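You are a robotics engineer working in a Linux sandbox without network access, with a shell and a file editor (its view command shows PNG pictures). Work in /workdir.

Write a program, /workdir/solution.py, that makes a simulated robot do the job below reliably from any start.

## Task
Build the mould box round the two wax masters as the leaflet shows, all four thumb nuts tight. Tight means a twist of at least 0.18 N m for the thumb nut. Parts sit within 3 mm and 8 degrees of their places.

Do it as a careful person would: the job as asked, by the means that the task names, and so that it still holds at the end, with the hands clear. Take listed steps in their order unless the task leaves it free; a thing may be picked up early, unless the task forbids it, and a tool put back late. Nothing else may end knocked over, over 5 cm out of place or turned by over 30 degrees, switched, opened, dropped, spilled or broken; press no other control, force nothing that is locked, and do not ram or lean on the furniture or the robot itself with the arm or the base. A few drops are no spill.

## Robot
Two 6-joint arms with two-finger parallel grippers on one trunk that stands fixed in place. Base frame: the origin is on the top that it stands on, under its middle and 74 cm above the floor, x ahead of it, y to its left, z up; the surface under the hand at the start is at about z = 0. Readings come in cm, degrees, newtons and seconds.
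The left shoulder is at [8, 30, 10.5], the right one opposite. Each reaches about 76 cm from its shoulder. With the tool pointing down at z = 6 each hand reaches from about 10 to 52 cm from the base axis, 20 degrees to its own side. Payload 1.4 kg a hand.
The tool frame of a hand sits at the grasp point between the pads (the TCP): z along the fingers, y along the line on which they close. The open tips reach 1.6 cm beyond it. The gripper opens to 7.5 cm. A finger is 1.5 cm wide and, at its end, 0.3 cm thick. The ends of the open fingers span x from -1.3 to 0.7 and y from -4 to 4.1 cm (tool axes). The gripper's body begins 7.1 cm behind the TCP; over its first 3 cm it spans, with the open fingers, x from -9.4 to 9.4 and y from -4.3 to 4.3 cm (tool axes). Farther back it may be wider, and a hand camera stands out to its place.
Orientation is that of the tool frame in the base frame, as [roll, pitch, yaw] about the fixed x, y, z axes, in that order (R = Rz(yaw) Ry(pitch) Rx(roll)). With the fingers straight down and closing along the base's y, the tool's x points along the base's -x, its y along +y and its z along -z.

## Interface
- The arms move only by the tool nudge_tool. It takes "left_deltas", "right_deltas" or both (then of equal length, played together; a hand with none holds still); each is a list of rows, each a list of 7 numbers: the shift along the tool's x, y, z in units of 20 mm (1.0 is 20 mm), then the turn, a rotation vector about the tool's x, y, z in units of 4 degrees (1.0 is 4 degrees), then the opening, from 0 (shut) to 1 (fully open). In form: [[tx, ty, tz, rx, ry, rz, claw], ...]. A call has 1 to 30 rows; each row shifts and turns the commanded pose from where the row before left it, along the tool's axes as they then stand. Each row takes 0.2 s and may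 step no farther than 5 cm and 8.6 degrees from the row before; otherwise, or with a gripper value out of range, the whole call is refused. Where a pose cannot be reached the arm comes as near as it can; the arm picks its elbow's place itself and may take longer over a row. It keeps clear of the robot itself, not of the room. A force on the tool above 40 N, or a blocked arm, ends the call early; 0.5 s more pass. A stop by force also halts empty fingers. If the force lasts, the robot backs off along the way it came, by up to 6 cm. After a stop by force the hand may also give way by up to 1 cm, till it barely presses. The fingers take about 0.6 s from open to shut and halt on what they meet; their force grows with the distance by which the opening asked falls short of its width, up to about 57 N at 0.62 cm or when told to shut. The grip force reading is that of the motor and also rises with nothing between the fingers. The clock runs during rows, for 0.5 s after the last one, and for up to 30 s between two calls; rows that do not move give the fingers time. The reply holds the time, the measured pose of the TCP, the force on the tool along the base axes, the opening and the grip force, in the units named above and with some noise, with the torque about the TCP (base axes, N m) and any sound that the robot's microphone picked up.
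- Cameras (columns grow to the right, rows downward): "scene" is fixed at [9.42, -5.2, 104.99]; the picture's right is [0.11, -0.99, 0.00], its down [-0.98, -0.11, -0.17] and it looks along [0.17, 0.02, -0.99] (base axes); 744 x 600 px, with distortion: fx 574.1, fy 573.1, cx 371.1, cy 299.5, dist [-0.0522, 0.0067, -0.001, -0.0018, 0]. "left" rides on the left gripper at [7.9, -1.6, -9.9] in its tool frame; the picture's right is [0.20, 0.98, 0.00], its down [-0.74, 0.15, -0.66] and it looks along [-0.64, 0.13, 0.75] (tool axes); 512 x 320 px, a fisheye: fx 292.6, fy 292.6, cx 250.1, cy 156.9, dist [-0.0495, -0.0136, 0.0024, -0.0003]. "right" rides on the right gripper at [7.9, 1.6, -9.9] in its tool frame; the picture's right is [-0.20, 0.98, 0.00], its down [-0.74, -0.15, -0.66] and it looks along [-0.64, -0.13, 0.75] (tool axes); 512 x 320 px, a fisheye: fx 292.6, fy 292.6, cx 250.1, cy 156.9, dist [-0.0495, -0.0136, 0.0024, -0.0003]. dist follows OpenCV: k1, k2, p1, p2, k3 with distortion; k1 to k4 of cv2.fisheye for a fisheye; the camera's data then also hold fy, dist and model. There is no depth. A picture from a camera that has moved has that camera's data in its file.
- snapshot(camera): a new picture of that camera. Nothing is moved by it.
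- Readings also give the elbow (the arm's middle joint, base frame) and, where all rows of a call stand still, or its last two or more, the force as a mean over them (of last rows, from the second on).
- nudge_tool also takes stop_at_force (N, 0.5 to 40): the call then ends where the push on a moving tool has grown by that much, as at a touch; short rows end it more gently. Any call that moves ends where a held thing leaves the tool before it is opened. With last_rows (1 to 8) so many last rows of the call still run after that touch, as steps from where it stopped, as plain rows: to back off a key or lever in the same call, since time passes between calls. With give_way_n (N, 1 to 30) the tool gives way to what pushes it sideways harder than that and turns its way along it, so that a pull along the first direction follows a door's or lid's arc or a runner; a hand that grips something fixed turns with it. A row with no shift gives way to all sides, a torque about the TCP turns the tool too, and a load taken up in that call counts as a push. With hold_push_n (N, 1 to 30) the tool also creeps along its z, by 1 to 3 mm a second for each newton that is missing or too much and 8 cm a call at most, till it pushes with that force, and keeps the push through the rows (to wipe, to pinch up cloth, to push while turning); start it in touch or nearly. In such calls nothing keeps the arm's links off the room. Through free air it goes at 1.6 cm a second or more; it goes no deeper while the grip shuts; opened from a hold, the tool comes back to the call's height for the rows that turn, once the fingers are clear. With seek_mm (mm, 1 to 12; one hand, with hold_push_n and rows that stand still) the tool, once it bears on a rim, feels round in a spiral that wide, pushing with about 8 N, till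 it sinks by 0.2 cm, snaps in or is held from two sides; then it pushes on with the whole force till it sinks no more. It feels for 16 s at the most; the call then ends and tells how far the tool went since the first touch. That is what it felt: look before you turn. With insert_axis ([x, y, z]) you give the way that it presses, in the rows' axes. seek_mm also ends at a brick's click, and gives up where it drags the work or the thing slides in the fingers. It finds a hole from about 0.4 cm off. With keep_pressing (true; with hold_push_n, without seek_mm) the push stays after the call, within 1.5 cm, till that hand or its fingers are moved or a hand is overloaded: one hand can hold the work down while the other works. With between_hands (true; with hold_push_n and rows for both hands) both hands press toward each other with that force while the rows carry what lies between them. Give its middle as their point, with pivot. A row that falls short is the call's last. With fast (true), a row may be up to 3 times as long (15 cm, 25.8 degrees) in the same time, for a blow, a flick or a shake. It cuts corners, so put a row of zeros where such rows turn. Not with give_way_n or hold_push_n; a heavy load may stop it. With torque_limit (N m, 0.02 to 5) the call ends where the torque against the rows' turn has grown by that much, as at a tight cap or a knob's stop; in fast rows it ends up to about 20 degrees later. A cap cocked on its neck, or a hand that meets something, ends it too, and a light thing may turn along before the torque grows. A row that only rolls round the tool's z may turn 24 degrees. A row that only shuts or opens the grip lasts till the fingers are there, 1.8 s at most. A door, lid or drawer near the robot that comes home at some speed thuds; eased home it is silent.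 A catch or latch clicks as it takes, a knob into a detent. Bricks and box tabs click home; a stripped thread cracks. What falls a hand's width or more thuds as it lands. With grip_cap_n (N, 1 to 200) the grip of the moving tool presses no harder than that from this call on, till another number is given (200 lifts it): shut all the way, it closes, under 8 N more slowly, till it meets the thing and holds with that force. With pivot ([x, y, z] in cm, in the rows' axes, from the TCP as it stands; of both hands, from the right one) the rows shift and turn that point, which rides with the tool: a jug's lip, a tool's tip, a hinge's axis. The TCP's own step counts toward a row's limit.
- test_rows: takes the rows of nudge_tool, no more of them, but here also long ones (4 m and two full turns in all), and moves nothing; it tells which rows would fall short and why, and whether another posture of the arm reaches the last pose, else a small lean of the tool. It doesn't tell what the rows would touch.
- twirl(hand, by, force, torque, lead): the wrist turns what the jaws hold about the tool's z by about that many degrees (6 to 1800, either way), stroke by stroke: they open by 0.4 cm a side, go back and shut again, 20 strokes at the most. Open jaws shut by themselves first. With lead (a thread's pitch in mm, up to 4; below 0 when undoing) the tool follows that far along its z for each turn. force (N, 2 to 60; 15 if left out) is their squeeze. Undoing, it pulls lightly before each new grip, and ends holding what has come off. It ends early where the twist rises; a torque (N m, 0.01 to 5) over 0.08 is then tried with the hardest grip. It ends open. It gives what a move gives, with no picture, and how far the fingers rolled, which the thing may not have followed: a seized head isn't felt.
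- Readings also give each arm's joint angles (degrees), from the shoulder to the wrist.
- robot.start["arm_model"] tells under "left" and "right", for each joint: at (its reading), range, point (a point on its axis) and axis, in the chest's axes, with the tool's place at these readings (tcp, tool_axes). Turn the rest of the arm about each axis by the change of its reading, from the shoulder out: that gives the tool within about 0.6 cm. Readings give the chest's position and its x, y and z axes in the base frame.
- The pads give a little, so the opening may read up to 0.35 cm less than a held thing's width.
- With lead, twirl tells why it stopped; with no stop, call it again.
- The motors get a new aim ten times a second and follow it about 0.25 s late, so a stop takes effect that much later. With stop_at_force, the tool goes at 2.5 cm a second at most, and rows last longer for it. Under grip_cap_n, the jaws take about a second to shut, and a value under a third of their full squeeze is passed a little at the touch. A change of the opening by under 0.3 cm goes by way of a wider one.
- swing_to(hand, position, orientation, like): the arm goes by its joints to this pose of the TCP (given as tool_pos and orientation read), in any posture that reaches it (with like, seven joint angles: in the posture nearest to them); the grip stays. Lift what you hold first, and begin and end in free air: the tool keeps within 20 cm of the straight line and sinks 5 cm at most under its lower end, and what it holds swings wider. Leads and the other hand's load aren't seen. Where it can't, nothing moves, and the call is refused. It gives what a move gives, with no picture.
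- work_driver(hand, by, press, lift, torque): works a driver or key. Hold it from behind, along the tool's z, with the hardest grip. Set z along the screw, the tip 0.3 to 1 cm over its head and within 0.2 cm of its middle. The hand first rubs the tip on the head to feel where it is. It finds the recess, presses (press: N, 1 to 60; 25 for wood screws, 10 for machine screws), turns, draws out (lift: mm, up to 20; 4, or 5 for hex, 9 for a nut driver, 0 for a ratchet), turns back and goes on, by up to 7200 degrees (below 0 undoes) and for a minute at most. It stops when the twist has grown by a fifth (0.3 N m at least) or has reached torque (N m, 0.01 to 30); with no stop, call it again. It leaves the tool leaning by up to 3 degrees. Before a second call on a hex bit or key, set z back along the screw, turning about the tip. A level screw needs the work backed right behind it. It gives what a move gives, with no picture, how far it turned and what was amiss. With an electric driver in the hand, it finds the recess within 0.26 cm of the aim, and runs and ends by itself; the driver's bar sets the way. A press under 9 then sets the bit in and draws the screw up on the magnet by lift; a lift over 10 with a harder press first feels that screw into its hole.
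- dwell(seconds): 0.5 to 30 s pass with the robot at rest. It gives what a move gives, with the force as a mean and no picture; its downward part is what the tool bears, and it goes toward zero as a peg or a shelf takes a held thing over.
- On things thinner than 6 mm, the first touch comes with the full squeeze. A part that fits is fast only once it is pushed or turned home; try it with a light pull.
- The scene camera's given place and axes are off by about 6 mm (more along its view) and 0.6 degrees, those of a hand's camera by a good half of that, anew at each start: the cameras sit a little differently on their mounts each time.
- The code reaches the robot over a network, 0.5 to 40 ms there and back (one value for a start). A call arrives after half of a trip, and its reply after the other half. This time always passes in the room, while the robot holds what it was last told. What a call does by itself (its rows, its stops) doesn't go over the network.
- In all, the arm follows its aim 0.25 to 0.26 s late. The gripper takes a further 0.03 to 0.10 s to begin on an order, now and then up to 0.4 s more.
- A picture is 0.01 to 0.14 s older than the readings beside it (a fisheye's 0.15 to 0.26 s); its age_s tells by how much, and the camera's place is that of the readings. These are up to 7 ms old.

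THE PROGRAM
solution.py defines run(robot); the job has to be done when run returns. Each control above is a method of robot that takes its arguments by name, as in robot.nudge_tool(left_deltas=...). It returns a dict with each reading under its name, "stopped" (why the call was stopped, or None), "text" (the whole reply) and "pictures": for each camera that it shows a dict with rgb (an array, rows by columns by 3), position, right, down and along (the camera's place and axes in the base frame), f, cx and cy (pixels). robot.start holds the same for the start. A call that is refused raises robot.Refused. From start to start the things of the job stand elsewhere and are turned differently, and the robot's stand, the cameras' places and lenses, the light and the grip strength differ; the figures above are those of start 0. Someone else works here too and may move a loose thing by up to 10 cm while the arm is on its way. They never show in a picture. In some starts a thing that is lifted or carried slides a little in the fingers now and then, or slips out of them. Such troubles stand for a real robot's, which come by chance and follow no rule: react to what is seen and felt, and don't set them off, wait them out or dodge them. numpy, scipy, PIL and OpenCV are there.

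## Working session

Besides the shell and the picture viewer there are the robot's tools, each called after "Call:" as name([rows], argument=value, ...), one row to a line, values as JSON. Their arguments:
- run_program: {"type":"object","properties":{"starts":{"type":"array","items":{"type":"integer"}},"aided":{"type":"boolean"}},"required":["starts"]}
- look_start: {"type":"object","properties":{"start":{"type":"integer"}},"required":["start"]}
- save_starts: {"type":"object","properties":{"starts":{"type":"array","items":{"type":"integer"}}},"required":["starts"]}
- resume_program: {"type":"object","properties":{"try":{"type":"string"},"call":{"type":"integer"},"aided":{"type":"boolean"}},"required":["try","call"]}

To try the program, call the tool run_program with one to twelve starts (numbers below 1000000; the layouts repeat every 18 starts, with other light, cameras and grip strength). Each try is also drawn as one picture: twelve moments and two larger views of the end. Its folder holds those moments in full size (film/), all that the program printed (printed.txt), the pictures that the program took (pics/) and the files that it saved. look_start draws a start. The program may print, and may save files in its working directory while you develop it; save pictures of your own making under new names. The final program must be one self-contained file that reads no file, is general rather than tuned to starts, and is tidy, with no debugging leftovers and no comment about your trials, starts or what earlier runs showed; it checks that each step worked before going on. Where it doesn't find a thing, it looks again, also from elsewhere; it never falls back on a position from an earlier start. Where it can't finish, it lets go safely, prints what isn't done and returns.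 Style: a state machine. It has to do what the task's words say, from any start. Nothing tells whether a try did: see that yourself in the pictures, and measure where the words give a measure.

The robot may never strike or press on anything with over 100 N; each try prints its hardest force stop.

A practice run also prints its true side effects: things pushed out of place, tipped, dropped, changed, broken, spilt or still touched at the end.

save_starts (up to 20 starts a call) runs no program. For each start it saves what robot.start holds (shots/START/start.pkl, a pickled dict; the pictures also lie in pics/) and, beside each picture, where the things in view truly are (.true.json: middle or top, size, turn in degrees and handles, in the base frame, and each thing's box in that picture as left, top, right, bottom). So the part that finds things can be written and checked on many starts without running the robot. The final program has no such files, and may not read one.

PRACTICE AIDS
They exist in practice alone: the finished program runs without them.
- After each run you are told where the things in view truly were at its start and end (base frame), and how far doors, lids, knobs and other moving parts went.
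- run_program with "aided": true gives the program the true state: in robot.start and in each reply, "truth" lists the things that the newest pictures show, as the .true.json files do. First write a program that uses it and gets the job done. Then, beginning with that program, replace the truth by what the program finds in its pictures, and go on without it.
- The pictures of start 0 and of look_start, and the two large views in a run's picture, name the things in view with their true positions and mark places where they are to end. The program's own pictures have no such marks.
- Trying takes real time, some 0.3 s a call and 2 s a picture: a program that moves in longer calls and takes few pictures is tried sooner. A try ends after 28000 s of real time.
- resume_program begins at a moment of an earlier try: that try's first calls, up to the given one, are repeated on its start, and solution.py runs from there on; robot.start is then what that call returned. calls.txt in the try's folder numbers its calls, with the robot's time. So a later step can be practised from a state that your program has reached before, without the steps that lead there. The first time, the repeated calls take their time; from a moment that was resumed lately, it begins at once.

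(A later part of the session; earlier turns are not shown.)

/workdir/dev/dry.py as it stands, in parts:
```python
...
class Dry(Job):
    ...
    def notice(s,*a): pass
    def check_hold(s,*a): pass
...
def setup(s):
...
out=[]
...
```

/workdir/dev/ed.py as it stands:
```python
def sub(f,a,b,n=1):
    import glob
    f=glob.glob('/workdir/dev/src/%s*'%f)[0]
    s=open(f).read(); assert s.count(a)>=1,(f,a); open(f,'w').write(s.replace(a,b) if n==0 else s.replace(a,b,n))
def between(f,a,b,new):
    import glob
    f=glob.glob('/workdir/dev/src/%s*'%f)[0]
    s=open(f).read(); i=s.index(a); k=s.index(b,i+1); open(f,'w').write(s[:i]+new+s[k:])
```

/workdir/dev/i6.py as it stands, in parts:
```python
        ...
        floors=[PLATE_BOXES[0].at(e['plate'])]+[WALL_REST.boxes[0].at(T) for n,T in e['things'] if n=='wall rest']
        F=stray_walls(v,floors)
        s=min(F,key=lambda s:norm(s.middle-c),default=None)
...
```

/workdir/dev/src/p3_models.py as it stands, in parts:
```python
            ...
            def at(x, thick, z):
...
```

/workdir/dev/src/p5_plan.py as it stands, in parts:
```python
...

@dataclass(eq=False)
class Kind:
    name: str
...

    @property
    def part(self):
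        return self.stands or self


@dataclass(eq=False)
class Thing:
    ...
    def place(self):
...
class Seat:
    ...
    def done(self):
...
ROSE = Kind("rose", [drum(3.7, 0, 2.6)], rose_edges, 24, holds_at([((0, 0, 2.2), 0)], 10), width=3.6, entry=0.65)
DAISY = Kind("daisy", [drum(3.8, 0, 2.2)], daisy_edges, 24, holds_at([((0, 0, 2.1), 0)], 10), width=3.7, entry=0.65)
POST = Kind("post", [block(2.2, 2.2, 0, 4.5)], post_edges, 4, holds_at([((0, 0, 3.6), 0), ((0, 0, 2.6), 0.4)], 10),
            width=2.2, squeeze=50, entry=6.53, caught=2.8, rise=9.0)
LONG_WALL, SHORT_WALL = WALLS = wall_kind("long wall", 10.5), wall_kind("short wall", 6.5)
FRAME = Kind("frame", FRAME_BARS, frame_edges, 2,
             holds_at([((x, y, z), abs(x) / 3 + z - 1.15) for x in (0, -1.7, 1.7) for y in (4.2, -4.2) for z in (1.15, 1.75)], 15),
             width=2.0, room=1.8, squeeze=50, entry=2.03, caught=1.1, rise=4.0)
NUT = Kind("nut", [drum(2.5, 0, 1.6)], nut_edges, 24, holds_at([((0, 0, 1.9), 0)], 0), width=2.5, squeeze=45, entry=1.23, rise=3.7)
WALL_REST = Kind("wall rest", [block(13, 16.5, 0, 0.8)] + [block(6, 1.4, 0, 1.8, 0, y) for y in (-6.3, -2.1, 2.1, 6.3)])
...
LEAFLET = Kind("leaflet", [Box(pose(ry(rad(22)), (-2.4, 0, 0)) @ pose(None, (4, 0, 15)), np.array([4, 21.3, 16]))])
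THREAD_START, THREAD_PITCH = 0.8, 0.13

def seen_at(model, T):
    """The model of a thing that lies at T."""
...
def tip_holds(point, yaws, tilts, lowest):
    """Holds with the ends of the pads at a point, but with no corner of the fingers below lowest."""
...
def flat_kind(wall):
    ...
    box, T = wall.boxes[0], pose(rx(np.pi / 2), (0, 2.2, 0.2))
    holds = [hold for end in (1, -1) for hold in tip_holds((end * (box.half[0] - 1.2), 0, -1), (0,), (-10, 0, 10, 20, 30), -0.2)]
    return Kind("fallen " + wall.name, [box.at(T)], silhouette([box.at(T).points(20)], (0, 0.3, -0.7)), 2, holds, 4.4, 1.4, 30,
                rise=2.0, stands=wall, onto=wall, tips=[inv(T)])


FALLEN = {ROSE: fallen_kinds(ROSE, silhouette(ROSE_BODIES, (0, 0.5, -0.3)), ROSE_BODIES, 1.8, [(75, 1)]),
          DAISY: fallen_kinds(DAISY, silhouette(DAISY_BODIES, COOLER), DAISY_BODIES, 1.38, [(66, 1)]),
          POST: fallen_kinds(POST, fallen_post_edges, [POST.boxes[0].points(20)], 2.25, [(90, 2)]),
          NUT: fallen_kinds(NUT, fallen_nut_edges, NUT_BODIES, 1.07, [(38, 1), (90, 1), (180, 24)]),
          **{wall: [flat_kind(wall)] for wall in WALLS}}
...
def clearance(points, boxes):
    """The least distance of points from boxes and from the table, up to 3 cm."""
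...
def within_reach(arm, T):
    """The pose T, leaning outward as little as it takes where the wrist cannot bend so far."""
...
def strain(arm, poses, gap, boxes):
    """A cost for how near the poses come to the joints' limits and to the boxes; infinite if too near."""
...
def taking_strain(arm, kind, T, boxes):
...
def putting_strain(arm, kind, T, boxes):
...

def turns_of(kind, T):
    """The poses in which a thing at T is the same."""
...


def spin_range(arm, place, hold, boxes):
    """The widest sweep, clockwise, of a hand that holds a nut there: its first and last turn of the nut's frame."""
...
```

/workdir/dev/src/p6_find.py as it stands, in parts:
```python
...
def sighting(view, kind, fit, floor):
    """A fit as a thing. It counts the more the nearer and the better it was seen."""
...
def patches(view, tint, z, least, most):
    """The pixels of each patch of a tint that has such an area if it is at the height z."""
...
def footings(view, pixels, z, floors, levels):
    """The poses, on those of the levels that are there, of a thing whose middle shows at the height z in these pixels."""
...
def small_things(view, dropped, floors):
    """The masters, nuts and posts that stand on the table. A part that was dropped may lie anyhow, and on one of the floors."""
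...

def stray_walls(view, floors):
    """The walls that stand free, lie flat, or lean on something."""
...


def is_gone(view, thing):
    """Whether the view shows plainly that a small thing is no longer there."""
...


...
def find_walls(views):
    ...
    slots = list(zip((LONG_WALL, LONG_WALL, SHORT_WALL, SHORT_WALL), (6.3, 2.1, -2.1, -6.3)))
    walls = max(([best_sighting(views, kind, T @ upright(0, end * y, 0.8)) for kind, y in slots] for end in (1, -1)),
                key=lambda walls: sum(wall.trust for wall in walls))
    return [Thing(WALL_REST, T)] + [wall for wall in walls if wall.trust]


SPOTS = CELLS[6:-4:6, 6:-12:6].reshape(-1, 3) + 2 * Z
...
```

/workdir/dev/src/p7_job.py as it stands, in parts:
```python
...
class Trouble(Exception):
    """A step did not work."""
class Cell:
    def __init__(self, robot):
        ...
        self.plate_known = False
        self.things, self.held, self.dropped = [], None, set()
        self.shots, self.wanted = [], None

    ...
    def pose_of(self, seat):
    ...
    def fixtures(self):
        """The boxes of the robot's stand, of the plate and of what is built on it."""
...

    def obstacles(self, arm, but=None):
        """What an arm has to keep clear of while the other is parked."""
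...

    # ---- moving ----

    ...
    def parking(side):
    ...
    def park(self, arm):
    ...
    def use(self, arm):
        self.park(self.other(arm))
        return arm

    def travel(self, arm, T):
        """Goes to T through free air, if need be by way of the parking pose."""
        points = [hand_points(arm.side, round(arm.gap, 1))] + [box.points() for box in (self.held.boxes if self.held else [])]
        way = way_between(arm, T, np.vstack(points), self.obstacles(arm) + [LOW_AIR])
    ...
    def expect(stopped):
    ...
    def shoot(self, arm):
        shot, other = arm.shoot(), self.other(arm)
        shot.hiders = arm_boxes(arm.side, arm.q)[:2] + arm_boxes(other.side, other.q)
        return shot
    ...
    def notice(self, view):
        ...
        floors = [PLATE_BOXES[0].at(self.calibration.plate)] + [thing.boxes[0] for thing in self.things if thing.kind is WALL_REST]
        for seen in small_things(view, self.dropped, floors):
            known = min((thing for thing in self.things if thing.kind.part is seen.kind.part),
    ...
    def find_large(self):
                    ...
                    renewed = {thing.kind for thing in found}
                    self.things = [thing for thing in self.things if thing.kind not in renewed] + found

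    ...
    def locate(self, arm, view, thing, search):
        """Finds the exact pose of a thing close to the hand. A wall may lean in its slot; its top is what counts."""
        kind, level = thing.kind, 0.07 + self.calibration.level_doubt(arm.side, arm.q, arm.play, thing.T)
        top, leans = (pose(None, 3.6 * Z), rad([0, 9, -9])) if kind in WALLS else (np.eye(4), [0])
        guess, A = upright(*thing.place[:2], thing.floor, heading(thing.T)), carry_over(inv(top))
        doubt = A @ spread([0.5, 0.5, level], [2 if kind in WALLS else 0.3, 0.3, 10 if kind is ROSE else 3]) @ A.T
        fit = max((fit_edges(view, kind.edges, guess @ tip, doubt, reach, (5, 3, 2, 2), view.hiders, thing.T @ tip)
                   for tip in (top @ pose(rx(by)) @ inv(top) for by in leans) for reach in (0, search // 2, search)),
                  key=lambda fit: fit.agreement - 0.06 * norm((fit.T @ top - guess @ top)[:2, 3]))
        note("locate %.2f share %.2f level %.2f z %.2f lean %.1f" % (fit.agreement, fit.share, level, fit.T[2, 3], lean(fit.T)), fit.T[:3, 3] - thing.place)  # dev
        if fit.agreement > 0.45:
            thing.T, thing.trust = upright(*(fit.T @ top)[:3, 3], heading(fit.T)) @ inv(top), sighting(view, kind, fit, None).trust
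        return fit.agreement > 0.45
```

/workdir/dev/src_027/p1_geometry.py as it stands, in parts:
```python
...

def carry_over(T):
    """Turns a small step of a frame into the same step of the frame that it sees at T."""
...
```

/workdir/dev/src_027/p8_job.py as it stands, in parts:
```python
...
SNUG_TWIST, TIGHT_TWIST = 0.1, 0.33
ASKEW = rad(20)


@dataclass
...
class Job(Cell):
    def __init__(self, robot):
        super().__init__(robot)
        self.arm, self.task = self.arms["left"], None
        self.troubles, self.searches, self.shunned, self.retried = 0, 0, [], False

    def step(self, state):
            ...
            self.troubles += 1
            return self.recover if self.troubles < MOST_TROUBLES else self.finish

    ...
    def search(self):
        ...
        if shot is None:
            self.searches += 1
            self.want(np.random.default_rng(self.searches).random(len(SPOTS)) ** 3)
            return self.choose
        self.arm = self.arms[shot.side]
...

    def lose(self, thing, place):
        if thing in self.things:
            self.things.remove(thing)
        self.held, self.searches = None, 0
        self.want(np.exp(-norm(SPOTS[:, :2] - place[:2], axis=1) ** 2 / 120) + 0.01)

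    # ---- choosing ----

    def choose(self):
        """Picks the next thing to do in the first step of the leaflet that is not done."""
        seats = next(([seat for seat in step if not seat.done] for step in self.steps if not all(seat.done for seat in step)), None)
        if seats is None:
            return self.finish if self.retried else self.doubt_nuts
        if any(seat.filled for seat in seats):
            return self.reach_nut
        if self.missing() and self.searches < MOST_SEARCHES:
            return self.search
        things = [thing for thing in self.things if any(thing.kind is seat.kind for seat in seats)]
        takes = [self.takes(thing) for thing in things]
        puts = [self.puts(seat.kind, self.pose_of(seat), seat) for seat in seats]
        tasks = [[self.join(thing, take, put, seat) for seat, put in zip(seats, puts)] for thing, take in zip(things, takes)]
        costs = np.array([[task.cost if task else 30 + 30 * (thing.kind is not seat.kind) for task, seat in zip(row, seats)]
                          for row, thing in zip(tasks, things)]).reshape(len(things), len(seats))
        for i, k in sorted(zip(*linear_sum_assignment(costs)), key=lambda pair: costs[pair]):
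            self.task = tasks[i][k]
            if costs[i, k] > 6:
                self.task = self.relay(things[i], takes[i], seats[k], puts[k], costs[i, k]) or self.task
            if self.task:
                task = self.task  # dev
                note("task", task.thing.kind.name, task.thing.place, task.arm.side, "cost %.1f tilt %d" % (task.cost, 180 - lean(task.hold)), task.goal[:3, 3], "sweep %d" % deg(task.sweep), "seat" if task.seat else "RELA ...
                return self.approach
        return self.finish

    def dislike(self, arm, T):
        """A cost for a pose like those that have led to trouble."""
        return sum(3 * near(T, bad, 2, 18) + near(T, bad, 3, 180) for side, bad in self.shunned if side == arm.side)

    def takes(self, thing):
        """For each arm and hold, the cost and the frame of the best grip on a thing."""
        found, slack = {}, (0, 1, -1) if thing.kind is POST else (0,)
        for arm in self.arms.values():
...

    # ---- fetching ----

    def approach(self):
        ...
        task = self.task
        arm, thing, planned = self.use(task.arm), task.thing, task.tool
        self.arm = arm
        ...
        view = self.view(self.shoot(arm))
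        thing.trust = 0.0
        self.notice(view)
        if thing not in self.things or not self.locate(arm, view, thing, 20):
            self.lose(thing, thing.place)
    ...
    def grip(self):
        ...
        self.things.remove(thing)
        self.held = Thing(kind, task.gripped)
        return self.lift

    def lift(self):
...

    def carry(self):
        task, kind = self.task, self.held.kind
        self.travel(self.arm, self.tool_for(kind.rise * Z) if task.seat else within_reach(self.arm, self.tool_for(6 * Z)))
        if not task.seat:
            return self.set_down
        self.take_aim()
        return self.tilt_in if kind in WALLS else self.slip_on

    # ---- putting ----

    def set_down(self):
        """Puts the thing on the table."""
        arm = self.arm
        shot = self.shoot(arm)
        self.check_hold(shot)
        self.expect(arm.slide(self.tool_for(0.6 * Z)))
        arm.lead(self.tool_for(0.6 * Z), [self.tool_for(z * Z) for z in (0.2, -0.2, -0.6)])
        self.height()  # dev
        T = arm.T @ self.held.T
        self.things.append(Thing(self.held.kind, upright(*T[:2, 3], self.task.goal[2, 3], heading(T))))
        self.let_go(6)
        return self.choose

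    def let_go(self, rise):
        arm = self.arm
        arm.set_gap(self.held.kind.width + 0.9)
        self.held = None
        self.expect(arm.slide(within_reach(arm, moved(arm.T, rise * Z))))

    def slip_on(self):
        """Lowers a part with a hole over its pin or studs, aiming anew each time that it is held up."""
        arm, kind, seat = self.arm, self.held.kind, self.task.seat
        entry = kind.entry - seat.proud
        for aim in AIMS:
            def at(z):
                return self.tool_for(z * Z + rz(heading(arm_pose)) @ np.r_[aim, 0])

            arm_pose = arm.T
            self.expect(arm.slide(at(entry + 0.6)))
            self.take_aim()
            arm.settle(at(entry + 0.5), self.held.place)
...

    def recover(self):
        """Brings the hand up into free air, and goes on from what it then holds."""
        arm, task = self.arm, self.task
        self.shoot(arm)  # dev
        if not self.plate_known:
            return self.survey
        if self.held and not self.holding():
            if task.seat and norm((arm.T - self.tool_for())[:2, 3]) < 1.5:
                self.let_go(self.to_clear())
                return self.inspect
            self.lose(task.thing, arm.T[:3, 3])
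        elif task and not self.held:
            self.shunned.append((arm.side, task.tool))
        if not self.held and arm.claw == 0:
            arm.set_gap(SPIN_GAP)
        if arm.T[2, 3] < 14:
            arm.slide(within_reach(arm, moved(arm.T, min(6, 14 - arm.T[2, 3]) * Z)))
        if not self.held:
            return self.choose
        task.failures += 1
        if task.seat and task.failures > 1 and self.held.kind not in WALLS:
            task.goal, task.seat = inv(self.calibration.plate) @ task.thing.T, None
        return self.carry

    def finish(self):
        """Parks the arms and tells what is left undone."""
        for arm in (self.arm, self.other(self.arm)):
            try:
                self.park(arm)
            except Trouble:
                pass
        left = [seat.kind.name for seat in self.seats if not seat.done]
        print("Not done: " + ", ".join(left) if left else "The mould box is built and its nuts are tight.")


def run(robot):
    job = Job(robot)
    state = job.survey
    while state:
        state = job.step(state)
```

View /workdir/v/a.png

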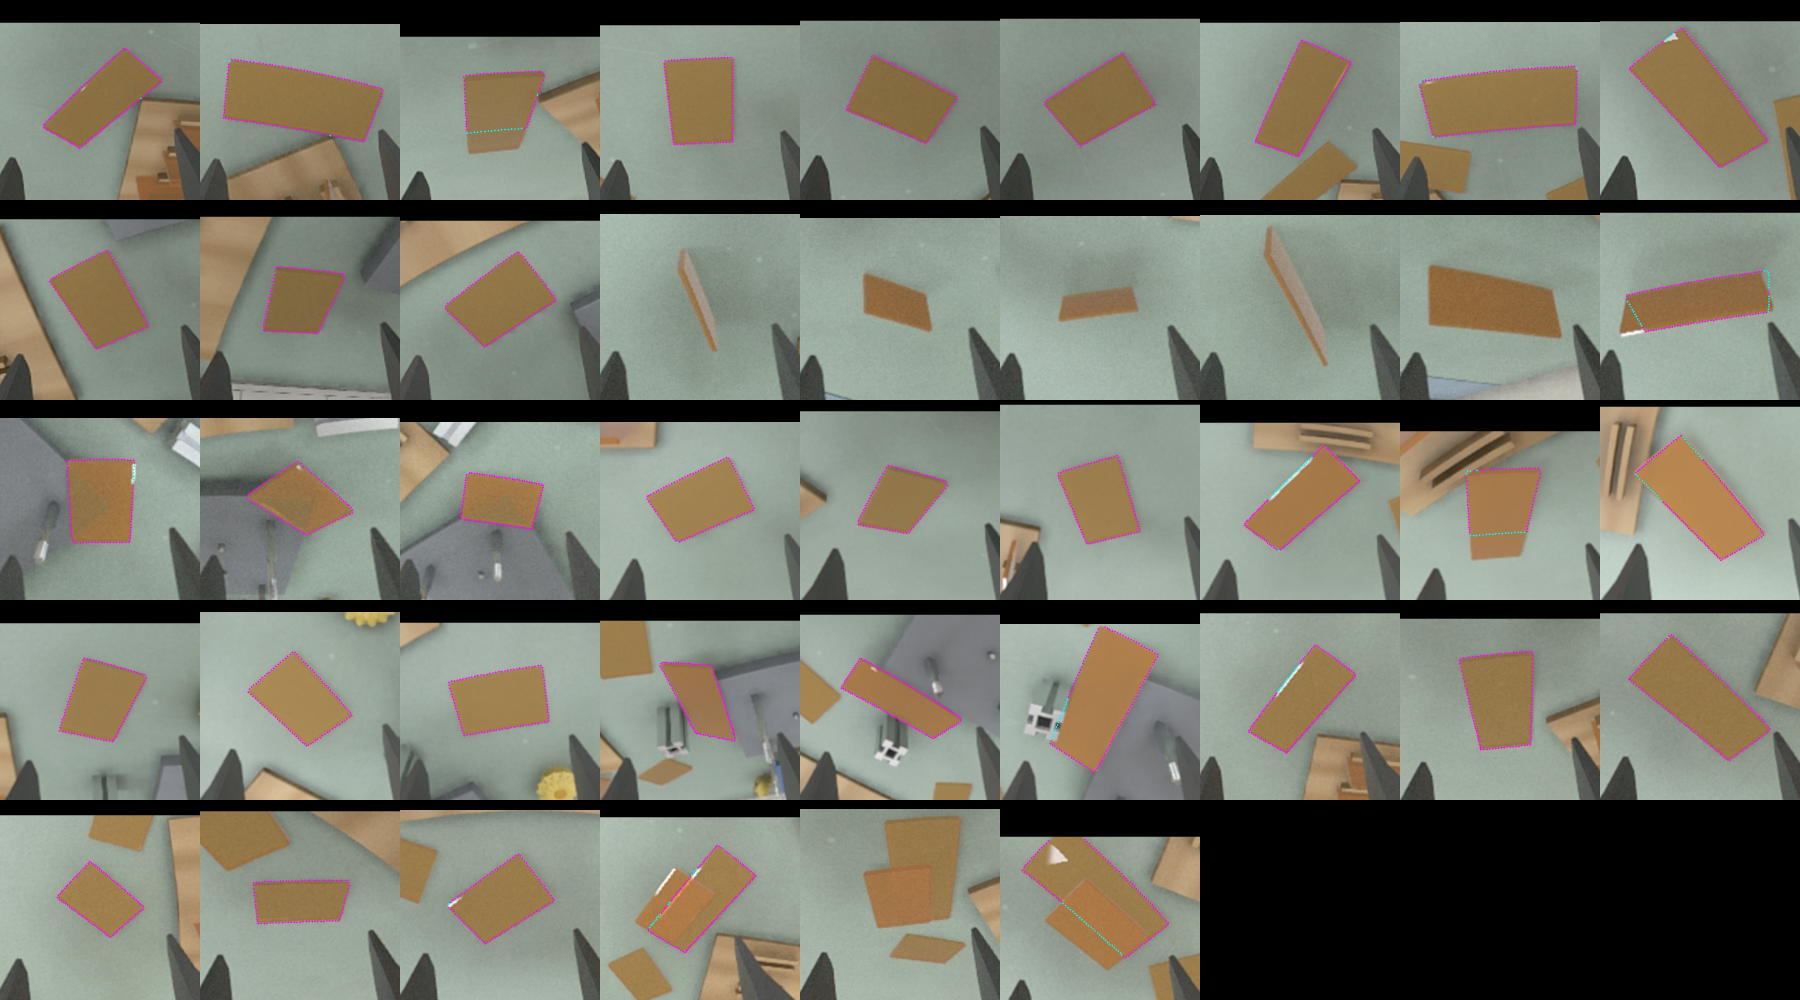

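```bash
cd /workdir/dev; python3 - <<'E'
from ed import *
between('p6',"def stray_walls","def is_gone",'''def stray_walls(view, dropped, floors):
    """The dropped walls that stand free, lie flat, or lean on something."""
    found, levels = [], [0.0] + [box.bounds[1][2] for box in floors]
    level, leaning = spread([1, 1, 0.1], [0.3, 0.3, 12]), spread([1, 1, 0.4], [15, 8, 12])
    for pixels in patches(view, "amber", 1, 6, 80) if dropped & set(WALLS) else []:
        way = np.linalg.eigh(np.cov(view.on_level(pixels, 1)[:, :2].T))[1][:, 1]
        turn, guesses = np.arctan2(way[1], way[0]), []
        for wall in dropped & set(WALLS):
            flat, = FALLEN[wall]
            guesses += [(wall, seen_at(flat.edges, flat.tips[0]), T @ pose(rz(turn + rad(by))), level, T[2, 3])
                        for T in footings(view, pixels, 2.2, floors, levels) for by in range(0, 180, 15)]
            for T in footings(view, pixels, 0.3, floors, levels):
                guesses += [(flat, flat.edges, T @ pose(rz(turn)), level, T[2, 3]), (flat, flat.edges, upright(*T[:2, 3], 0.7, turn), leaning, None)]
        fits = [(kind, fit_edges(view, model, T, doubt, search, (12, 8, 5, 3, 2, 2), view.hiders), floor)
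                for kind, model, T, doubt, floor in guesses for search in (0, 25)]
        fits = [(kind, fit, floor) for kind, fit, floor in fits if fit.agreement > 0.8 and fit.share > 0.6]
        if fits:
            found.append(sighting(view, *max(fits, key=lambda option: option[1].agreement - 0.06 * (option[2] is None))))
    return found


''')
E
sed -i 's/F=stray_walls(v,floors)/F=stray_walls(v,{LONG_WALL if "long" in d["kind"] else SHORT_WALL},floors)/' i6.py; python3 i6.py
```

```text
l 90 flw f=0.0 [-0.18 -0.18  0.02] lean0 a0.98 | flw f=0.0 [-0.19 -0.16  0.12] lean0 a0.97 | flw f=0.0 [-0.19 -0.33  0.07] lean0 a0.97 4s
s 90 fsw f=0.0 [-0.06  0.03 -0.01] lean0 a0.97 | fsw f=0.0 [-0.11  0.    0.01] lean0 a0.99 | fsw f=0.0 [-0.2   0.11 -0.  ] lean0 a0.99 4s
l 90 flw f=0.0 [-0.18 -0.07 -0.04] lean0 a0.99 | flw f=0.0 [-0.2  -0.08  0.15] lean0 a0.96 | flw f=0.0 [-0.26 -0.18  0.01] lean0 a0.96 6s
s 90 fsw f=0.0 [ 0.16 -0.14  0.02] lean0 a0.99 | fsw f=0.0 [ 0.32 -0.06 -0.01] lean0 a0.98 | fsw f=0.0 [ 0.15 -0.01  0.02] lean0 a0.99 3s
s 0 - | sw f=0.0 [-0.02 -0.39 -0.02] lean0 a0.97 | - 2s
l 0 - | lw f=0.0 [ 0.13 -0.25  0.07] lean0 a0.97 | lw f=0.0 [-0.09 -0.13  0.12] lean0 a0.85 5s
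s 90 fsw f=1.6 [-0.22 -0.1  -0.03] lean0 a0.89 | fsw f=1.6 [-0.28 -0.   -0.03] lean0 a0.91 | fsw f=1.6 [-0.27 -0.2   0.01] lean0 a0.96 3s
s 90 fsw f=0.0 [-0.6  -0.84  0.03] lean0 a0.98 | fsw f=0.0 [-0.46 -0.99 -0.  ] lean0 a0.96 | fsw f=0.0 [-0.58 -0.86  0.01] lean0 a0.98 3s
l 87 flw f=None [-0.42 -0.8  -0.16] lean8 a0.84 | flw f=None [-0.64 -0.91  0.21] lean5 a0.96 | flw f=None [-0.66 -0.98  0.04] lean5 a0.99 6s
s 90 fsw f=0.0 [-0.51 -0.5   0.01] lean0 a0.98 | fsw f=0.0 [-0.59 -0.52 -0.01] lean0 a0.99 | fsw f=0.0 [-0.62 -0.52  0.06] lean0 a0.96 5s
l 64 flw f=None [-0.16 -0.66 -0.21] lean26 a0.98 | flw f=None [-0.47 -0.6  -0.15] lean27 a0.98 | flw f=None [-0.43 -0.59 -0.13] lean26 a0.85 8s
l 90 flw f=0.0 [-0.19  0.1  -0.02] lean0 a0.88 | flw f=0.0 [-0.03  0.08 -0.01] lean0 a0.98 | flw f=0.0 [-0.1   0.18  0.03] lean0 a0.99 6s
s 90 fsw f=0.0 [-0.18  0.15  0.01] lean0 a0.99 | fsw f=0.0 [-0.06  0.07  0.08] lean0 a0.94 | fsw f=0.0 [-0.21  0.17  0.02] lean0 a0.95 7s
s 90 fsw f=0.0 [-0.    0.11 -0.37] lean0 a0.84 | - | - 6s
```

```bash
cd /workdir/dev; python3 - <<'E'
from ed import *
# ---- p4: hand boxes
sub('p4','''@dataclass
class Shot:''','''def hand_boxes(T, gap):
    """Closer boxes round the fingers and the body of a gripper at T."""
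    return [box.at(T) for box in (block(4.2, gap + 2.3, -1, 2, -1.2), block(10.4, gap + 5.4, -5.5, -1, -4.2), block(25, 11, -22, -5, 1.5))]


@dataclass
class Shot:''')
# ---- p5
between('p5',"    holds = [hold for end in (1, -1) for hold in tip_holds","    return Kind(\"fallen \" + wall.name",'''    holds = [hold for end in (1, -1) for hold in tip_holds((end * (box.half[0] - 1.2), 0, -1), (0, 180), (0, 15, 30), -0.2)]
''')
sub('p5',"THREAD_START, THREAD_PITCH = 0.8, 0.13","THREAD_START, THREAD_PITCH, SLOT_FLOOR = 0.8, 0.13, 0.8")
sub('p6',"upright(0, end * y, 0.8)","upright(0, end * y, SLOT_FLOOR)")
sub('p6',"[Thing(WALL_REST, T)] + [wall","[Thing(WALL_REST, T)] + [wall")
# ---- p7
sub('p7',"        self.things, self.held, self.dropped = [], None, set()\n","""        self.things, self.dropped = [], set()
        self.arm, self.held = self.arms["left"], None       # the arm at work, and what it holds, in its tool's frame
        self.giving = None                                  # the other arm's task, while that offers a wall
""")
between('p7',"    def obstacles","    # ---- moving",'''    def obstacles(self, arm, but=None, offering=None):
        """What an arm has to keep clear of. The other is parked, unless its hand offers a wall, now or at the pose offering."""
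        other = self.other(arm)
        offering = other.T if self.giving else offering
        boxes = [box for thing in self.things if thing is not but for box in thing.boxes] + [block(11.6, 22.6, 0, 8, *arm_base(other.side)[:2])]
        if offering is None:
            boxes += arm_boxes(other.side, joints_for(other.side, self.parking(other.side))[0], 1.6)
        else:
            boxes += arm_boxes(other.side, other.joints(offering)[0], 1.6)[:3] + hand_boxes(offering, 4.4)
            boxes += [box.at(offering) for box in self.held.boxes] if self.held and other is self.arm else []
        return self.room + self.fixtures() + boxes

''')
sub('p7',"        self.park(self.other(arm))\n        return arm","        self.park(self.other(arm))\n        self.giving = None\n        return arm")
sub('p7',"for box in (self.held.boxes if self.held else [])]","for box in (self.held.boxes if self.held and arm is self.arm else [])]")
sub('p7',"shot.hiders = arm_boxes(arm.side, arm.q)[:2] + arm_boxes(other.side, other.q)","shot.hiders = arm_boxes(arm.side, arm.q)[:2] + (hand_boxes(other.T, other.gap) if self.giving else arm_boxes(other.side, other.q))")
sub('p7',"for seen in small_things(view, self.dropped, floors):","for seen in small_things(view, self.dropped, floors) + stray_walls(view, self.dropped, floors):")
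sub('p7',"self.things = [thing for thing in self.things if thing.kind not in renewed] + found","self.things = found + [thing for thing in self.things\n                                           if thing.kind not in renewed or thing.kind in WALLS and thing.floor != SLOT_FLOOR]")
between('p7',"        kind, level = thing.kind, 0.07","        fit = max((fit_edges(view, kind.edges, guess @ tip",'''        kind, level = thing.kind, 0.07 + self.calibration.level_doubt(arm.side, arm.q, arm.play, thing.T)
        top, leans = (pose(None, 3.6 * Z), rad([0, 9, -9])) if kind in WALLS else (np.eye(4), [0])
        if thing.floor is None:
            guess, doubt = thing.T, spread([0.5, 0.5, level + 0.2], 3)
        else:
            guess, A = upright(*thing.place[:2], thing.floor, heading(thing.T)), carry_over(inv(top))
            doubt = A @ spread([0.5, 0.5, level], [2 if kind in WALLS else 0.3, 0.3, 10 if kind.part is ROSE or kind.stands else 3]) @ A.T
''')
sub('p7',"            thing.T, thing.trust = upright(*(fit.T @ top)[:3, 3], heading(fit.T)) @ inv(top), sighting(view, kind, fit, None).trust\n",
"""            thing.T = fit.T if thing.floor is None else upright(*(fit.T @ top)[:3, 3], heading(fit.T)) @ inv(top)
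            thing.trust = sighting(view, kind, fit, None).trust
""")
# ---- p8
sub('p8',"        self.arm, self.task = self.arms[\"left\"], None\n        self.troubles, self.searches, self.shunned, self.retried = 0, 0, [], False","        self.task, self.troubles, self.searches, self.shunned, self.retried = None, 0, 0, [], False")
sub('p8',"if self.troubles < MOST_TROUBLES else self.finish","if self.troubles < MOST_TROUBLES + 6 else self.finish")
sub('p8',"            self.searches += 1\n","            self.searches += 1\n            self.dropped |= set(self.missing())\n")
between('p8',"    def lose","    def dislike",'''    def lose(self, thing, place):
        if thing in self.things:
            self.things.remove(thing)
        else:
            self.dropped.add(thing.kind.part)
        self.held, self.searches = None, 0
        self.want(np.exp(-norm(SPOTS[:, :2] - place[:2], axis=1) ** 2 / 120) + 0.01)

    # ---- choosing ----

    @property
    def due(self):
        """The seats that are left in the first step of the leaflet that is not done."""
        return next(filter(None, ([seat for seat in step if not seat.done] for step in self.steps)), [])

    def choose(self):
        """Picks the next thing to do. What has fallen over comes first."""
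        if not self.due:
            return self.finish if self.retried else self.doubt_nuts
        if self.troubles >= MOST_TROUBLES:
            return self.finish
        if any(seat.filled for seat in self.due):
            return self.reach_nut
        if self.missing() and self.searches < MOST_SEARCHES:
            return self.search
        things = [thing for thing in self.things if any(thing.kind.part is seat.kind for seat in self.due)]
        self.task = (next(filter(None, (self.righting(thing) for thing in things if thing.kind.stands)), None)
                     or self.seating([thing for thing in things if not thing.kind.stands]))
        if self.task:  # dev
            task = self.task  # dev
            note("task", task.thing.kind.name, task.thing.place, task.arm.side, "cost %.1f tilt %d" % (task.cost, 180 - lean(task.hold)), task.goal[:3, 3], "sweep %d" % deg(task.sweep), "lean %d" % lean(task.goal), "seat" if task.seat else "RELAY")  # dev
        return self.approach if self.task else self.finish

    def seating(self, things):
        """The next task that brings one of the things to its seat, or nearer to it; or None."""
        seats, takes = self.due, [self.takes(thing) for thing in things]
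        puts = [self.puts(seat.kind, turns_of(seat.kind, self.pose_of(seat)), seat) for seat in seats]
        tasks = [[self.join(thing, take, put, seat) for seat, put in zip(seats, puts)] for thing, take in zip(things, takes)]
        costs = np.array([[task.cost if task else 30 + 30 * (thing.kind is not seat.kind) for task, seat in zip(row, seats)]
                          for row, thing in zip(tasks, things)]).reshape(len(things), len(seats))
        for i, k in sorted(zip(*linear_sum_assignment(costs)), key=lambda pair: costs[pair]):
            task = tasks[i][k]
            if costs[i, k] > (29 if seats[k].kind in WALLS else 6) and things[i].kind is seats[k].kind:
                task = self.relay(things[i], takes[i], puts[k], costs[i, k]) or task
            if task:
                return task
        return None

''')
between('p8',"    def takes","    # ---- fetching",'''    def takes(self, thing, arms=(), offering=None):
        """For each arm and hold, the cost and the frame of the best grip on a thing."""
        found, slack = {}, (0, 1, -1) if thing.kind is POST else (0,)
        for arm in arms or self.arms.values():
            boxes = self.obstacles(arm, thing, offering)
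            frames = [(T @ pose(rz(by * ASKEW)), 2 * abs(by)) for T in turns_of(thing.kind, thing.T) for by in slack]
            for k, (hold, cost) in enumerate(thing.kind.holds):
                found[arm, k] = min(((cost + askew + taking_strain(arm, thing.kind, T @ hold, boxes) + self.dislike(arm, T @ hold), T)
                                     for T, askew in frames), key=lambda option: option[0])
        return found

    def puts(self, kind, goals, seat=None, but=None):
        """For each arm and hold, the cost, the frame and the sweep of the best way to put such a thing down at one of the goals."""
        found = {}
        for arm in self.arms.values():
            boxes = self.obstacles(arm, but)
            for k, (hold, _) in enumerate(kind.holds):
                if seat and kind is NUT:
                    first, last = spin_range(arm, goals[0][:3, 3], hold, boxes)
                    sweep = first - last
                    options = [(4 / sweep + 8 * max(0, 1.9 - sweep) if sweep > 0.8 else np.inf, upright(*goals[0][:3, 3], first), sweep)]
                else:
                    options = [(putting_strain(arm, kind, T @ hold, boxes), T, 0.0) for T in goals]
                found[arm, k] = min(((cost + self.dislike(arm, T @ hold), T, sweep) for cost, T, sweep in options),
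                                    key=lambda option: option[0], default=NO_WAY)
        return found

    def join(self, thing, takes, puts, seat=None):
        """The cheapest task in which one hold does for taking and for putting, or None."""
        if seat and seat.kind is not thing.kind:
            return None
        cost, (arm, k) = min(((takes[key][0] + puts[key][0] + 0.3 * (key[0] is not self.arm), key) for key in takes), key=lambda option: option[0])
        goal = inv(self.calibration.plate) @ puts[arm, k][1]
        return None if cost == np.inf else Task(cost, arm, thing, thing.kind.holds[k][0], heading(takes[arm, k][1]), goal, seat, puts[arm, k][2])

    def free_places(self, thing, size=None):
        """Poses on the table with room for a thing and the fingers, those between the arms first."""
        boxes = [box for box in self.obstacles(self.arm, thing) if box.bounds[0][2] < 5]
        size = size or max(norm(box.points(20)[:, :2], axis=1).max() for box in thing.kind.boxes)
        places = SPOTS[np.min([box.distance(SPOTS - 1.5 * Z) for box in boxes], axis=0) > size + 2.5]
        return [upright(x, y) for x, y, _ in sorted(places, key=lambda place: norm(place[:2] - (22, 0)))]

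    def relay(self, thing, takes, puts, most):
        """A task that brings a thing to where a grip for one of the puts can be had, at most at this cost for both; or None."""
        kind, found = thing.kind, []
        for T, yaw in product(self.free_places(thing)[:40], range(0, 360 // kind.folds, 45) if kind.stands or kind in WALLS else (0,)):
            T = T @ pose(rz(rad(yaw)))
            task = self.join(thing, takes, self.puts(kind, turns_of(kind, T), but=thing))
            self.things.remove(thing)
            onward = task and self.join(thing, self.takes(Thing(kind, T)), puts)
            self.things.append(thing)
            if onward:
                found.append((task.cost + onward.cost, task))
                if len(found) == 4:
                    break
        return min(found + [(most, None)], key=lambda option: option[0])[1]

    def righting(self, thing):
        """A task that tips a fallen thing toward its feet, or brings it to where that can be done; or None."""
        kind, takes = thing.kind, self.takes(thing)
        for tip in kind.tips:
            if kind.stands in WALLS:
                puts = self.offers(thing)
            else:
                places = apart(self.free_places(thing), 7)[:12]
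                puts = self.puts(kind, [T @ pose(rz(rad(yaw))) @ tip for T in places for yaw in range(0, 360, 30)], but=thing)
            task = self.join(thing, takes, puts)
            if task:
                return task
        return self.relay(thing, takes, puts, np.inf)

    def offers(self, thing):
        """As puts: the best ways to hold a fallen wall upright in the air, where the other hand can take it for a seat."""
        kind, wall, found = thing.kind, thing.kind.stands, {}
        puts = self.puts(wall, [T for seat in self.due if seat.kind is wall for T in turns_of(wall, self.pose_of(seat))])
        for arm in self.arms.values():
            taker, boxes = self.other(arm), self.obstacles(arm, thing)
            places = [T for T in apart(self.free_places(thing, 1.5), 6) if 22 < norm(T[:3, 3] - arm_base(taker.side)) < 44][:12]
            goals = [T @ upright(0, 0, z, rad(yaw)) @ kind.tips[0] for T in places for z in (7, 13) for yaw in range(0, 360, 20)]
            for k, (hold, _) in enumerate(kind.holds):
                options = sorted(((offering_strain(arm, T @ hold, boxes) + T[2, 3] / 20 + self.dislike(arm, T @ hold), T) for T in goals),
                                 key=lambda option: option[0])
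                walls = ((cost, T, Thing(wall, T @ inv(kind.tips[0]))) for cost, T in options[:16] if cost < np.inf)
                tasks = ((cost, T, self.join(held, self.takes(held, [taker], T @ hold), puts)) for cost, T, held in walls)
                found[arm, k] = next(((cost + task.cost, T, 0.0) for cost, T, task in tasks if task and task.cost < 6), NO_WAY)
        return found

''')
sub('p8',"ASKEW = rad(20)\n","ASKEW = rad(20)\nNO_WAY = np.inf, np.eye(4), 0.0\n")
sub('p5',"def turns_of",'''def offering_strain(arm, T, boxes):
    if joints_for(arm.side, T)[1] < -4:
        return np.inf
    return strain(arm, [T, T @ pose(None, -4 * Z)], FULL_GAP, boxes)


def apart(poses, distance):
    """Those of the poses that lie so far from all earlier ones."""
    kept = []
    for T in poses:
        if all(norm(T[:3, 3] - other[:3, 3]) > distance for other in kept):
            kept.append(T)
    return kept


def turns_of''')
sub('p8',"arm, thing, planned = self.use(task.arm), task.thing, task.tool","arm, thing, planned = task.arm if self.giving else self.use(task.arm), task.thing, task.tool")
sub('p8',"""        thing.trust = 0.0
        self.notice(view)
""","""        if not self.giving:
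            thing.trust = 0.0
            self.notice(view)
""")
sub('p8',"""        self.held = Thing(kind, task.gripped)
        return self.lift
""","""        self.held = Thing(kind, task.gripped)
        return self.part_hands if self.giving else self.lift
""")
between('p8',"    def carry","    def let_go",'''    def carry(self):
        task, kind, arm = self.task, self.held.kind, self.use(self.arm)
        if task.seat:
            self.travel(arm, self.tool_for(kind.rise * Z))
            self.take_aim()
            return self.tilt_in if kind in WALLS else self.slip_on
        if task.tipping and kind.stands in WALLS:
            self.travel(arm, self.tool_for())
            return self.offer
        self.travel(arm, within_reach(arm, self.tool_for(6 * Z)))
        return self.set_down

    def as_put(self):
        """The held thing as it stands at its goal."""
        kind, T, goal = self.held.kind, self.arm.T @ self.held.T, self.task.goal
        if self.task.tipping:
            T, goal = (min((turn @ inv(kind.tips[0]) for turn in turns_of(kind, at)), key=lean) for at in (T, goal))
            kind = kind.onto
        floor = T[2, 3] if kind in WALLS and self.task.tipping else 0.0 if self.task.tipping else goal[2, 3]
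        return Thing(kind, upright(*T[:2, 3], floor, heading(T)), floor=floor)

    # ---- passing a wall from hand to hand ----

    def offer(self):
        """Holds a wall that had fallen upright, for the other hand to take."""
        self.check_hold(self.shoot(self.arm))
        self.arm.settle(self.tool_for(), self.held.place)
        wall = self.as_put()
        takes = self.takes(wall, [self.other(self.arm)], self.arm.T)
        tasks = [self.join(wall, takes, self.puts(wall.kind, turns_of(wall.kind, self.pose_of(seat))), seat) for seat in self.due]
        if not any(tasks):
            raise Trouble("the other hand cannot take the %s" % wall.kind.name)
        self.things.append(wall)
        self.giving, self.held, self.task = self.task, None, min(filter(None, tasks), key=lambda task: task.cost)
        note("offer", wall.place, "lean %.1f" % lean(self.arm.T @ self.giving.gripped @ inv(self.giving.thing.kind.tips[0])), "cost %.1f tilt %d" % (self.task.cost, 180 - lean(self.task.hold)))  # dev
        return self.approach

    def part_hands(self):
        giver = self.giving.arm
        giver.set_gap(FULL_GAP - 1.5)
        self.expect(giver.slide(giver.T @ pose(None, -4 * Z)))
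        return self.lift

    def take_back(self):
        """Leaves the wall to the hand that offers it, after the other has failed to take it."""
        wall, self.task = self.task.thing, self.giving
        self.arm = self.use(self.giving.arm)
        self.things = [thing for thing in self.things if thing is not wall]
        self.held = Thing(self.task.thing.kind, self.task.gripped)

    # ---- putting ----

    def set_down(self):
        """Puts the thing on the table."""
        arm = self.arm
        self.check_hold(self.shoot(arm))
        self.expect(arm.slide(self.tool_for(0.6 * Z)))
        arm.settle(self.tool_for(0.6 * Z), self.held.place, within=0.15, tries=2)
        arm.lead(self.tool_for(0.6 * Z), [self.tool_for(z * Z) for z in (0.2, -0.2, -0.6)])
        self.height()  # dev
        self.things.append(self.as_put())
        self.let_go(6)
        return self.choose

''')
sub('p8',"    @property\n    def frame(self):",'''    @property
    def tipping(self):
        return lean(self.goal) > 20

    @property
    def frame(self):''')
between('p8',"    def recover","def run(robot)",'''    def recover(self):
        """Brings the hand up into free air, and goes on from what it then holds."""
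        arm, task = self.arm, self.task
        self.shoot(arm)  # dev
        if not self.plate_known:
            return self.survey
        if self.held and not self.holding():
            if task.seat and norm((arm.T - self.tool_for())[:2, 3]) < 1.5:
                self.let_go(self.to_clear())
                return self.inspect
            self.lose(task.thing, arm.T[:3, 3])
        elif task and not self.held:
            self.shunned.append((arm.side, task.tool))
        if not self.held and arm.claw == 0:
            arm.set_gap(max(SPIN_GAP, arm.gap + 1))
        if arm.T[2, 3] < 14 or self.giving:
            arm.slide(within_reach(arm, moved(arm.T, (6 if self.giving else min(6, 14 - arm.T[2, 3])) * Z)))
        if self.giving and self.giving.arm.claw == 0:
            self.take_back()
            return self.recover
        self.use(arm)
        if not self.held:
            return self.choose
        task.failures += 1
        if task.failures > 1:
            self.put_aside()
        return self.carry

    def put_aside(self):
        """Makes it the task to put the held thing back, or on a free place that suits the way it lies in the fingers."""
        arm, task, kind = self.arm, self.task, self.held.kind
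        self.shunned.append((arm.side, self.calibration.plate @ task.goal @ task.hold))
        goals = [T @ pose(rz(rad(yaw))) for T in apart(self.free_places(self.held), 5)[:25] for yaw in range(0, 360, 30)]
        back, boxes = [task.thing.T] if task.thing.floor == 0 or kind is FRAME else [], self.obstacles(arm)
        costs = [(putting_strain(arm, kind, T @ inv(self.held.T), boxes) + self.dislike(arm, T @ task.hold) + cost, T)
                 for poses, cost in ((back, 0), (goals, 1)) for T in poses]
        cost, goal = min(costs, key=lambda option: option[0], default=NO_WAY[:2])
        if cost < np.inf:
            task.goal, task.seat = inv(self.calibration.plate) @ goal, None

    def finish(self):
        """Lowers and lets go of what is still held, parks the arms, and tells what is left undone."""
        for arm in (self.arm, self.other(self.arm)):
            try:
                if arm.claw == 0:
                    start, self.held = arm.T, None
                    arm.slide(moved(start, (2 - start[2, 3]) * Z), stop_at_force=12)
                    arm.set_gap(min(FULL_GAP, arm.gap + 1))
                    arm.slide(start)
                self.park(arm)
            except (Trouble, self.robot.Refused):
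                pass
        left = [seat.kind.name for seat in self.seats if not seat.done]
        print("Not done: " + ", ".join(left) if left else "The mould box is built and its nuts are tight.")


''')
E
cat > i7.py <<'E'
from dry import *
import dry
rng=np.random.default_rng(int(sys.argv[1])); which=sys.argv[2]
def note(*a):
    if a[0]=='task': dry.out.append('%s:%s t%s c%s %s %s'%(a[1],a[3][0].upper(),a[4].split()[3],a[4].split()[1],a[-2],np.round(a[5],0) if a[-1]=='RELAY' else 'seat'))
    if a[0]=='offer': dry.out.append('offer %s %s'%(a[1],a[3]))
lib.note=note
for trial in range(int(sys.argv[3])):
    s=int(rng.integers(18)); dry.out=[]; r,j=setup(s); j.searches=9
    part={'p':POST,'n':NUT,'r':ROSE,'d':DAISY,'l':LONG_WALL,'s':SHORT_WALL}[which[trial%len(which)]]
    for t in j.things: t.floor=t.place[2].round(1)
    # all before that step done, and all but one of the part
    for step in j.steps:
        mine=[e for e in step if e.kind is part]
        keep=mine[rng.integers(len(mine))] if mine else None
        for e in step:
            e.filled=e is not keep; e.loose=False if e.filled else e.loose
            ts=[t for t in j.things if t.kind is e.kind]
            if ts: was=ts[rng.integers(len(ts))]; j.things.remove(was)
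            if e is keep: src=was.place
        if mine: break
    kind=FALLEN[part][rng.integers(len(FALLEN[part]))]; th=Thing(kind,np.eye(4))
    boxes=[b for b in j.obstacles(j.arm) if b.bounds[0][2]<5]
    while 1:
        p=src+rng.random()*(j.calibration.plate[:3,3]-src)+rng.normal(0,4,3); th.T=upright(*p[:2],0,rng.uniform(0,7))
        if clearance(np.vstack([b.points() for b in th.boxes])+.5*Z,boxes)>.05: break
    j.things.append(th); p=th.place.copy(); t0=time.time(); st=j.choose; r.state='park'
    try:
        for a in j.arms.values(): j.park(a)
        while st and not keep.filled and len(dry.out)<9: r.state=st.__name__; st=j.step(st)
    except Exception: traceback.print_exc()
    print('OK ' if keep.filled else 'BAD',s,kind.name,FALLEN[part].index(kind),p[:2].round(),'|',' ; '.join(dry.out),'| cpu %d'%(time.time()-t0),flush=True)
E
(timeout 500 python3 i7.py 1 pnrdn 15 > o1.txt 2>&1 &) ; timeout 500 python3 i7.py 2 ls 8 > o2.txt 2>&1; cat o1.txt o2.txt | cut -c1-330
```

```text
OK  8 fallen post 0 [ 22. -13.] | fallen post:L t44 c4.5 lean 90 [-23.  18.   2.] ; post:L t10 c2.2 lean 0 seat | cpu 7
OK  2 fallen nut 1 [43.  0.] | fallen nut:L t0 c2.6 lean 0 [-10.  16.   0.] ; fallen nut:L t40 c4.1 lean 83 [-9. 15.  1.] ; nut:R t0 c2.3 lean 0 seat | cpu 27
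OK  14 fallen rose 0 [23. -7.] | fallen rose:R t10 c4.7 lean 61 [ 0. 24.  1.] ; rose:L t10 c2.6 lean 0 seat | cpu 21
OK  4 fallen daisy 0 [40.  7.] | fallen daisy:R t36 c3.3 lean 66 [-23.  -2.   1.] ; daisy:R t10 c2.6 lean 0 seat | cpu 10
OK  7 fallen nut 2 [40. 11.] | fallen nut:L t40 c9.1 lean 90 [ 8. 23.  1.] ; fallen nut:L t0 c2.1 lean 0 [-4. 14.  0.] ; fallen nut:L t40 c4.1 lean 83 [ 9. 23.  1.] ; nut:L t10 c2.8 lean 0 seat | cpu 38
OK  17 fallen post 0 [31.  9.] | fallen post:L t40 c4.7 lean 90 [-12.   6.   2.] ; post:R t10 c2.2 lean 0 seat | cpu 7
OK  10 fallen nut 0 [41. 14.] | fallen nut:L t0 c2.5 lean 38 [-12.   6.   0.] ; nut:L t10 c2.7 lean 0 seat | cpu 15
OK  16 fallen rose 0 [22.  5.] | fallen rose:R t36 c3.5 lean 75 [ -9. -23.   1.] ; rose:R t19 c2.8 lean 0 seat | cpu 9
OK  4 fallen daisy 0 [46. 20.] | fallen daisy:L t24 c2.8 lean 66 [10. 18.  1.] ; daisy:L t19 c3.0 lean 0 seat | cpu 6
OK  7 fallen nut 2 [34.  1.] | fallen nut:L t44 c3.6 lean 83 [-7. 30.  1.] ; fallen nut:L t40 c4.2 lean 83 [ 9. 23.  1.] ; nut:R t19 c3.5 lean 0 seat | cpu 22
OK  13 fallen post 0 [36. 23.] | fallen post:L t40 c5.4 lean 90 [-12.  -4.   2.] ; post:L t10 c1.9 lean 0 seat | cpu 7
OK  14 fallen nut 2 [36. 19.] | fallen nut:L t40 c9.3 lean 90 [ 6. 13.  1.] ; fallen nut:L t0 c1.9 lean 0 [-12.   2.   0.] ; fallen nut:R t44 c4.2 lean 83 [-29. -14.   1.] ; nut:R t30 c4.5 lean 0 seat | cpu 34
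Not done: rose, post, post, post, post, long wall, long wall, short wall, short wall, frame, nut, nut, nut, nut
BAD 3 fallen rose 0 [52. 11.] |  | cpu 37
OK  15 fallen daisy 0 [27. 14.] | fallen daisy:L t24 c2.6 lean 66 [-12.   0.   1.] ; daisy:L t10 c2.6 lean 0 seat | cpu 8
OK  11 fallen nut 2 [30. 14.] | fallen nut:L t40 c8.9 lean 90 [ 8. 23.  1.] ; fallen nut:L t0 c2.1 lean 0 [-4. 14.  0.] ; fallen nut:L t40 c4.1 lean 83 [ 9. 23.  1.] ; nut:L t10 c2.8 lean 0 seat | cpu 24
OK  15 fallen long wall 0 [ 45. -12.] | fallen long wall:R t14 c7.1 lean 90 [ 2. 20.  9.] ; offer [35.03 19.02  7.05] cost 2.7 tilt 19 | cpu 27
Not done: short wall, frame, nut, nut, nut, nut
BAD 1 fallen short wall 0 [ 24. -29.] |  | cpu 67
OK  15 fallen long wall 0 [ 45. -11.] | fallen long wall:R t14 c8.5 lean 90 [-22.  11.  15.] ; offer [11.03 10.02 13.02] cost 4.1 tilt 19 | cpu 31
OK  6 fallen short wall 0 [ 27. -16.] | fallen short wall:R t14 c5.8 lean 0 [-18.  -4.   0.] ; fallen short wall:L t0 c9.3 lean 90 [ 15. -29.   9.] ; offer [ 47. -29.   7.] cost 5.4 tilt 0 | cpu 73
OK  1 fallen long wall 0 [ 30. -31.] | fallen long wall:R t14 c8.0 lean 90 [ 2. 26.  9.] ; offer [35.   10.    7.01] cost 4.0 tilt 30 | cpu 21
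Not done: short wall, frame, nut, nut, nut, nut
BAD 14 fallen short wall 0 [ 24. -13.] |  | cpu 73
Not done: long wall, frame, nut, nut, nut, nut
BAD 11 fallen long wall 0 [ 39. -21.] |  | cpu 33
Not done: short wall, frame, nut, nut, nut, nut
BAD 3 fallen short wall 0 [21. -3.] |  | cpu 83
```

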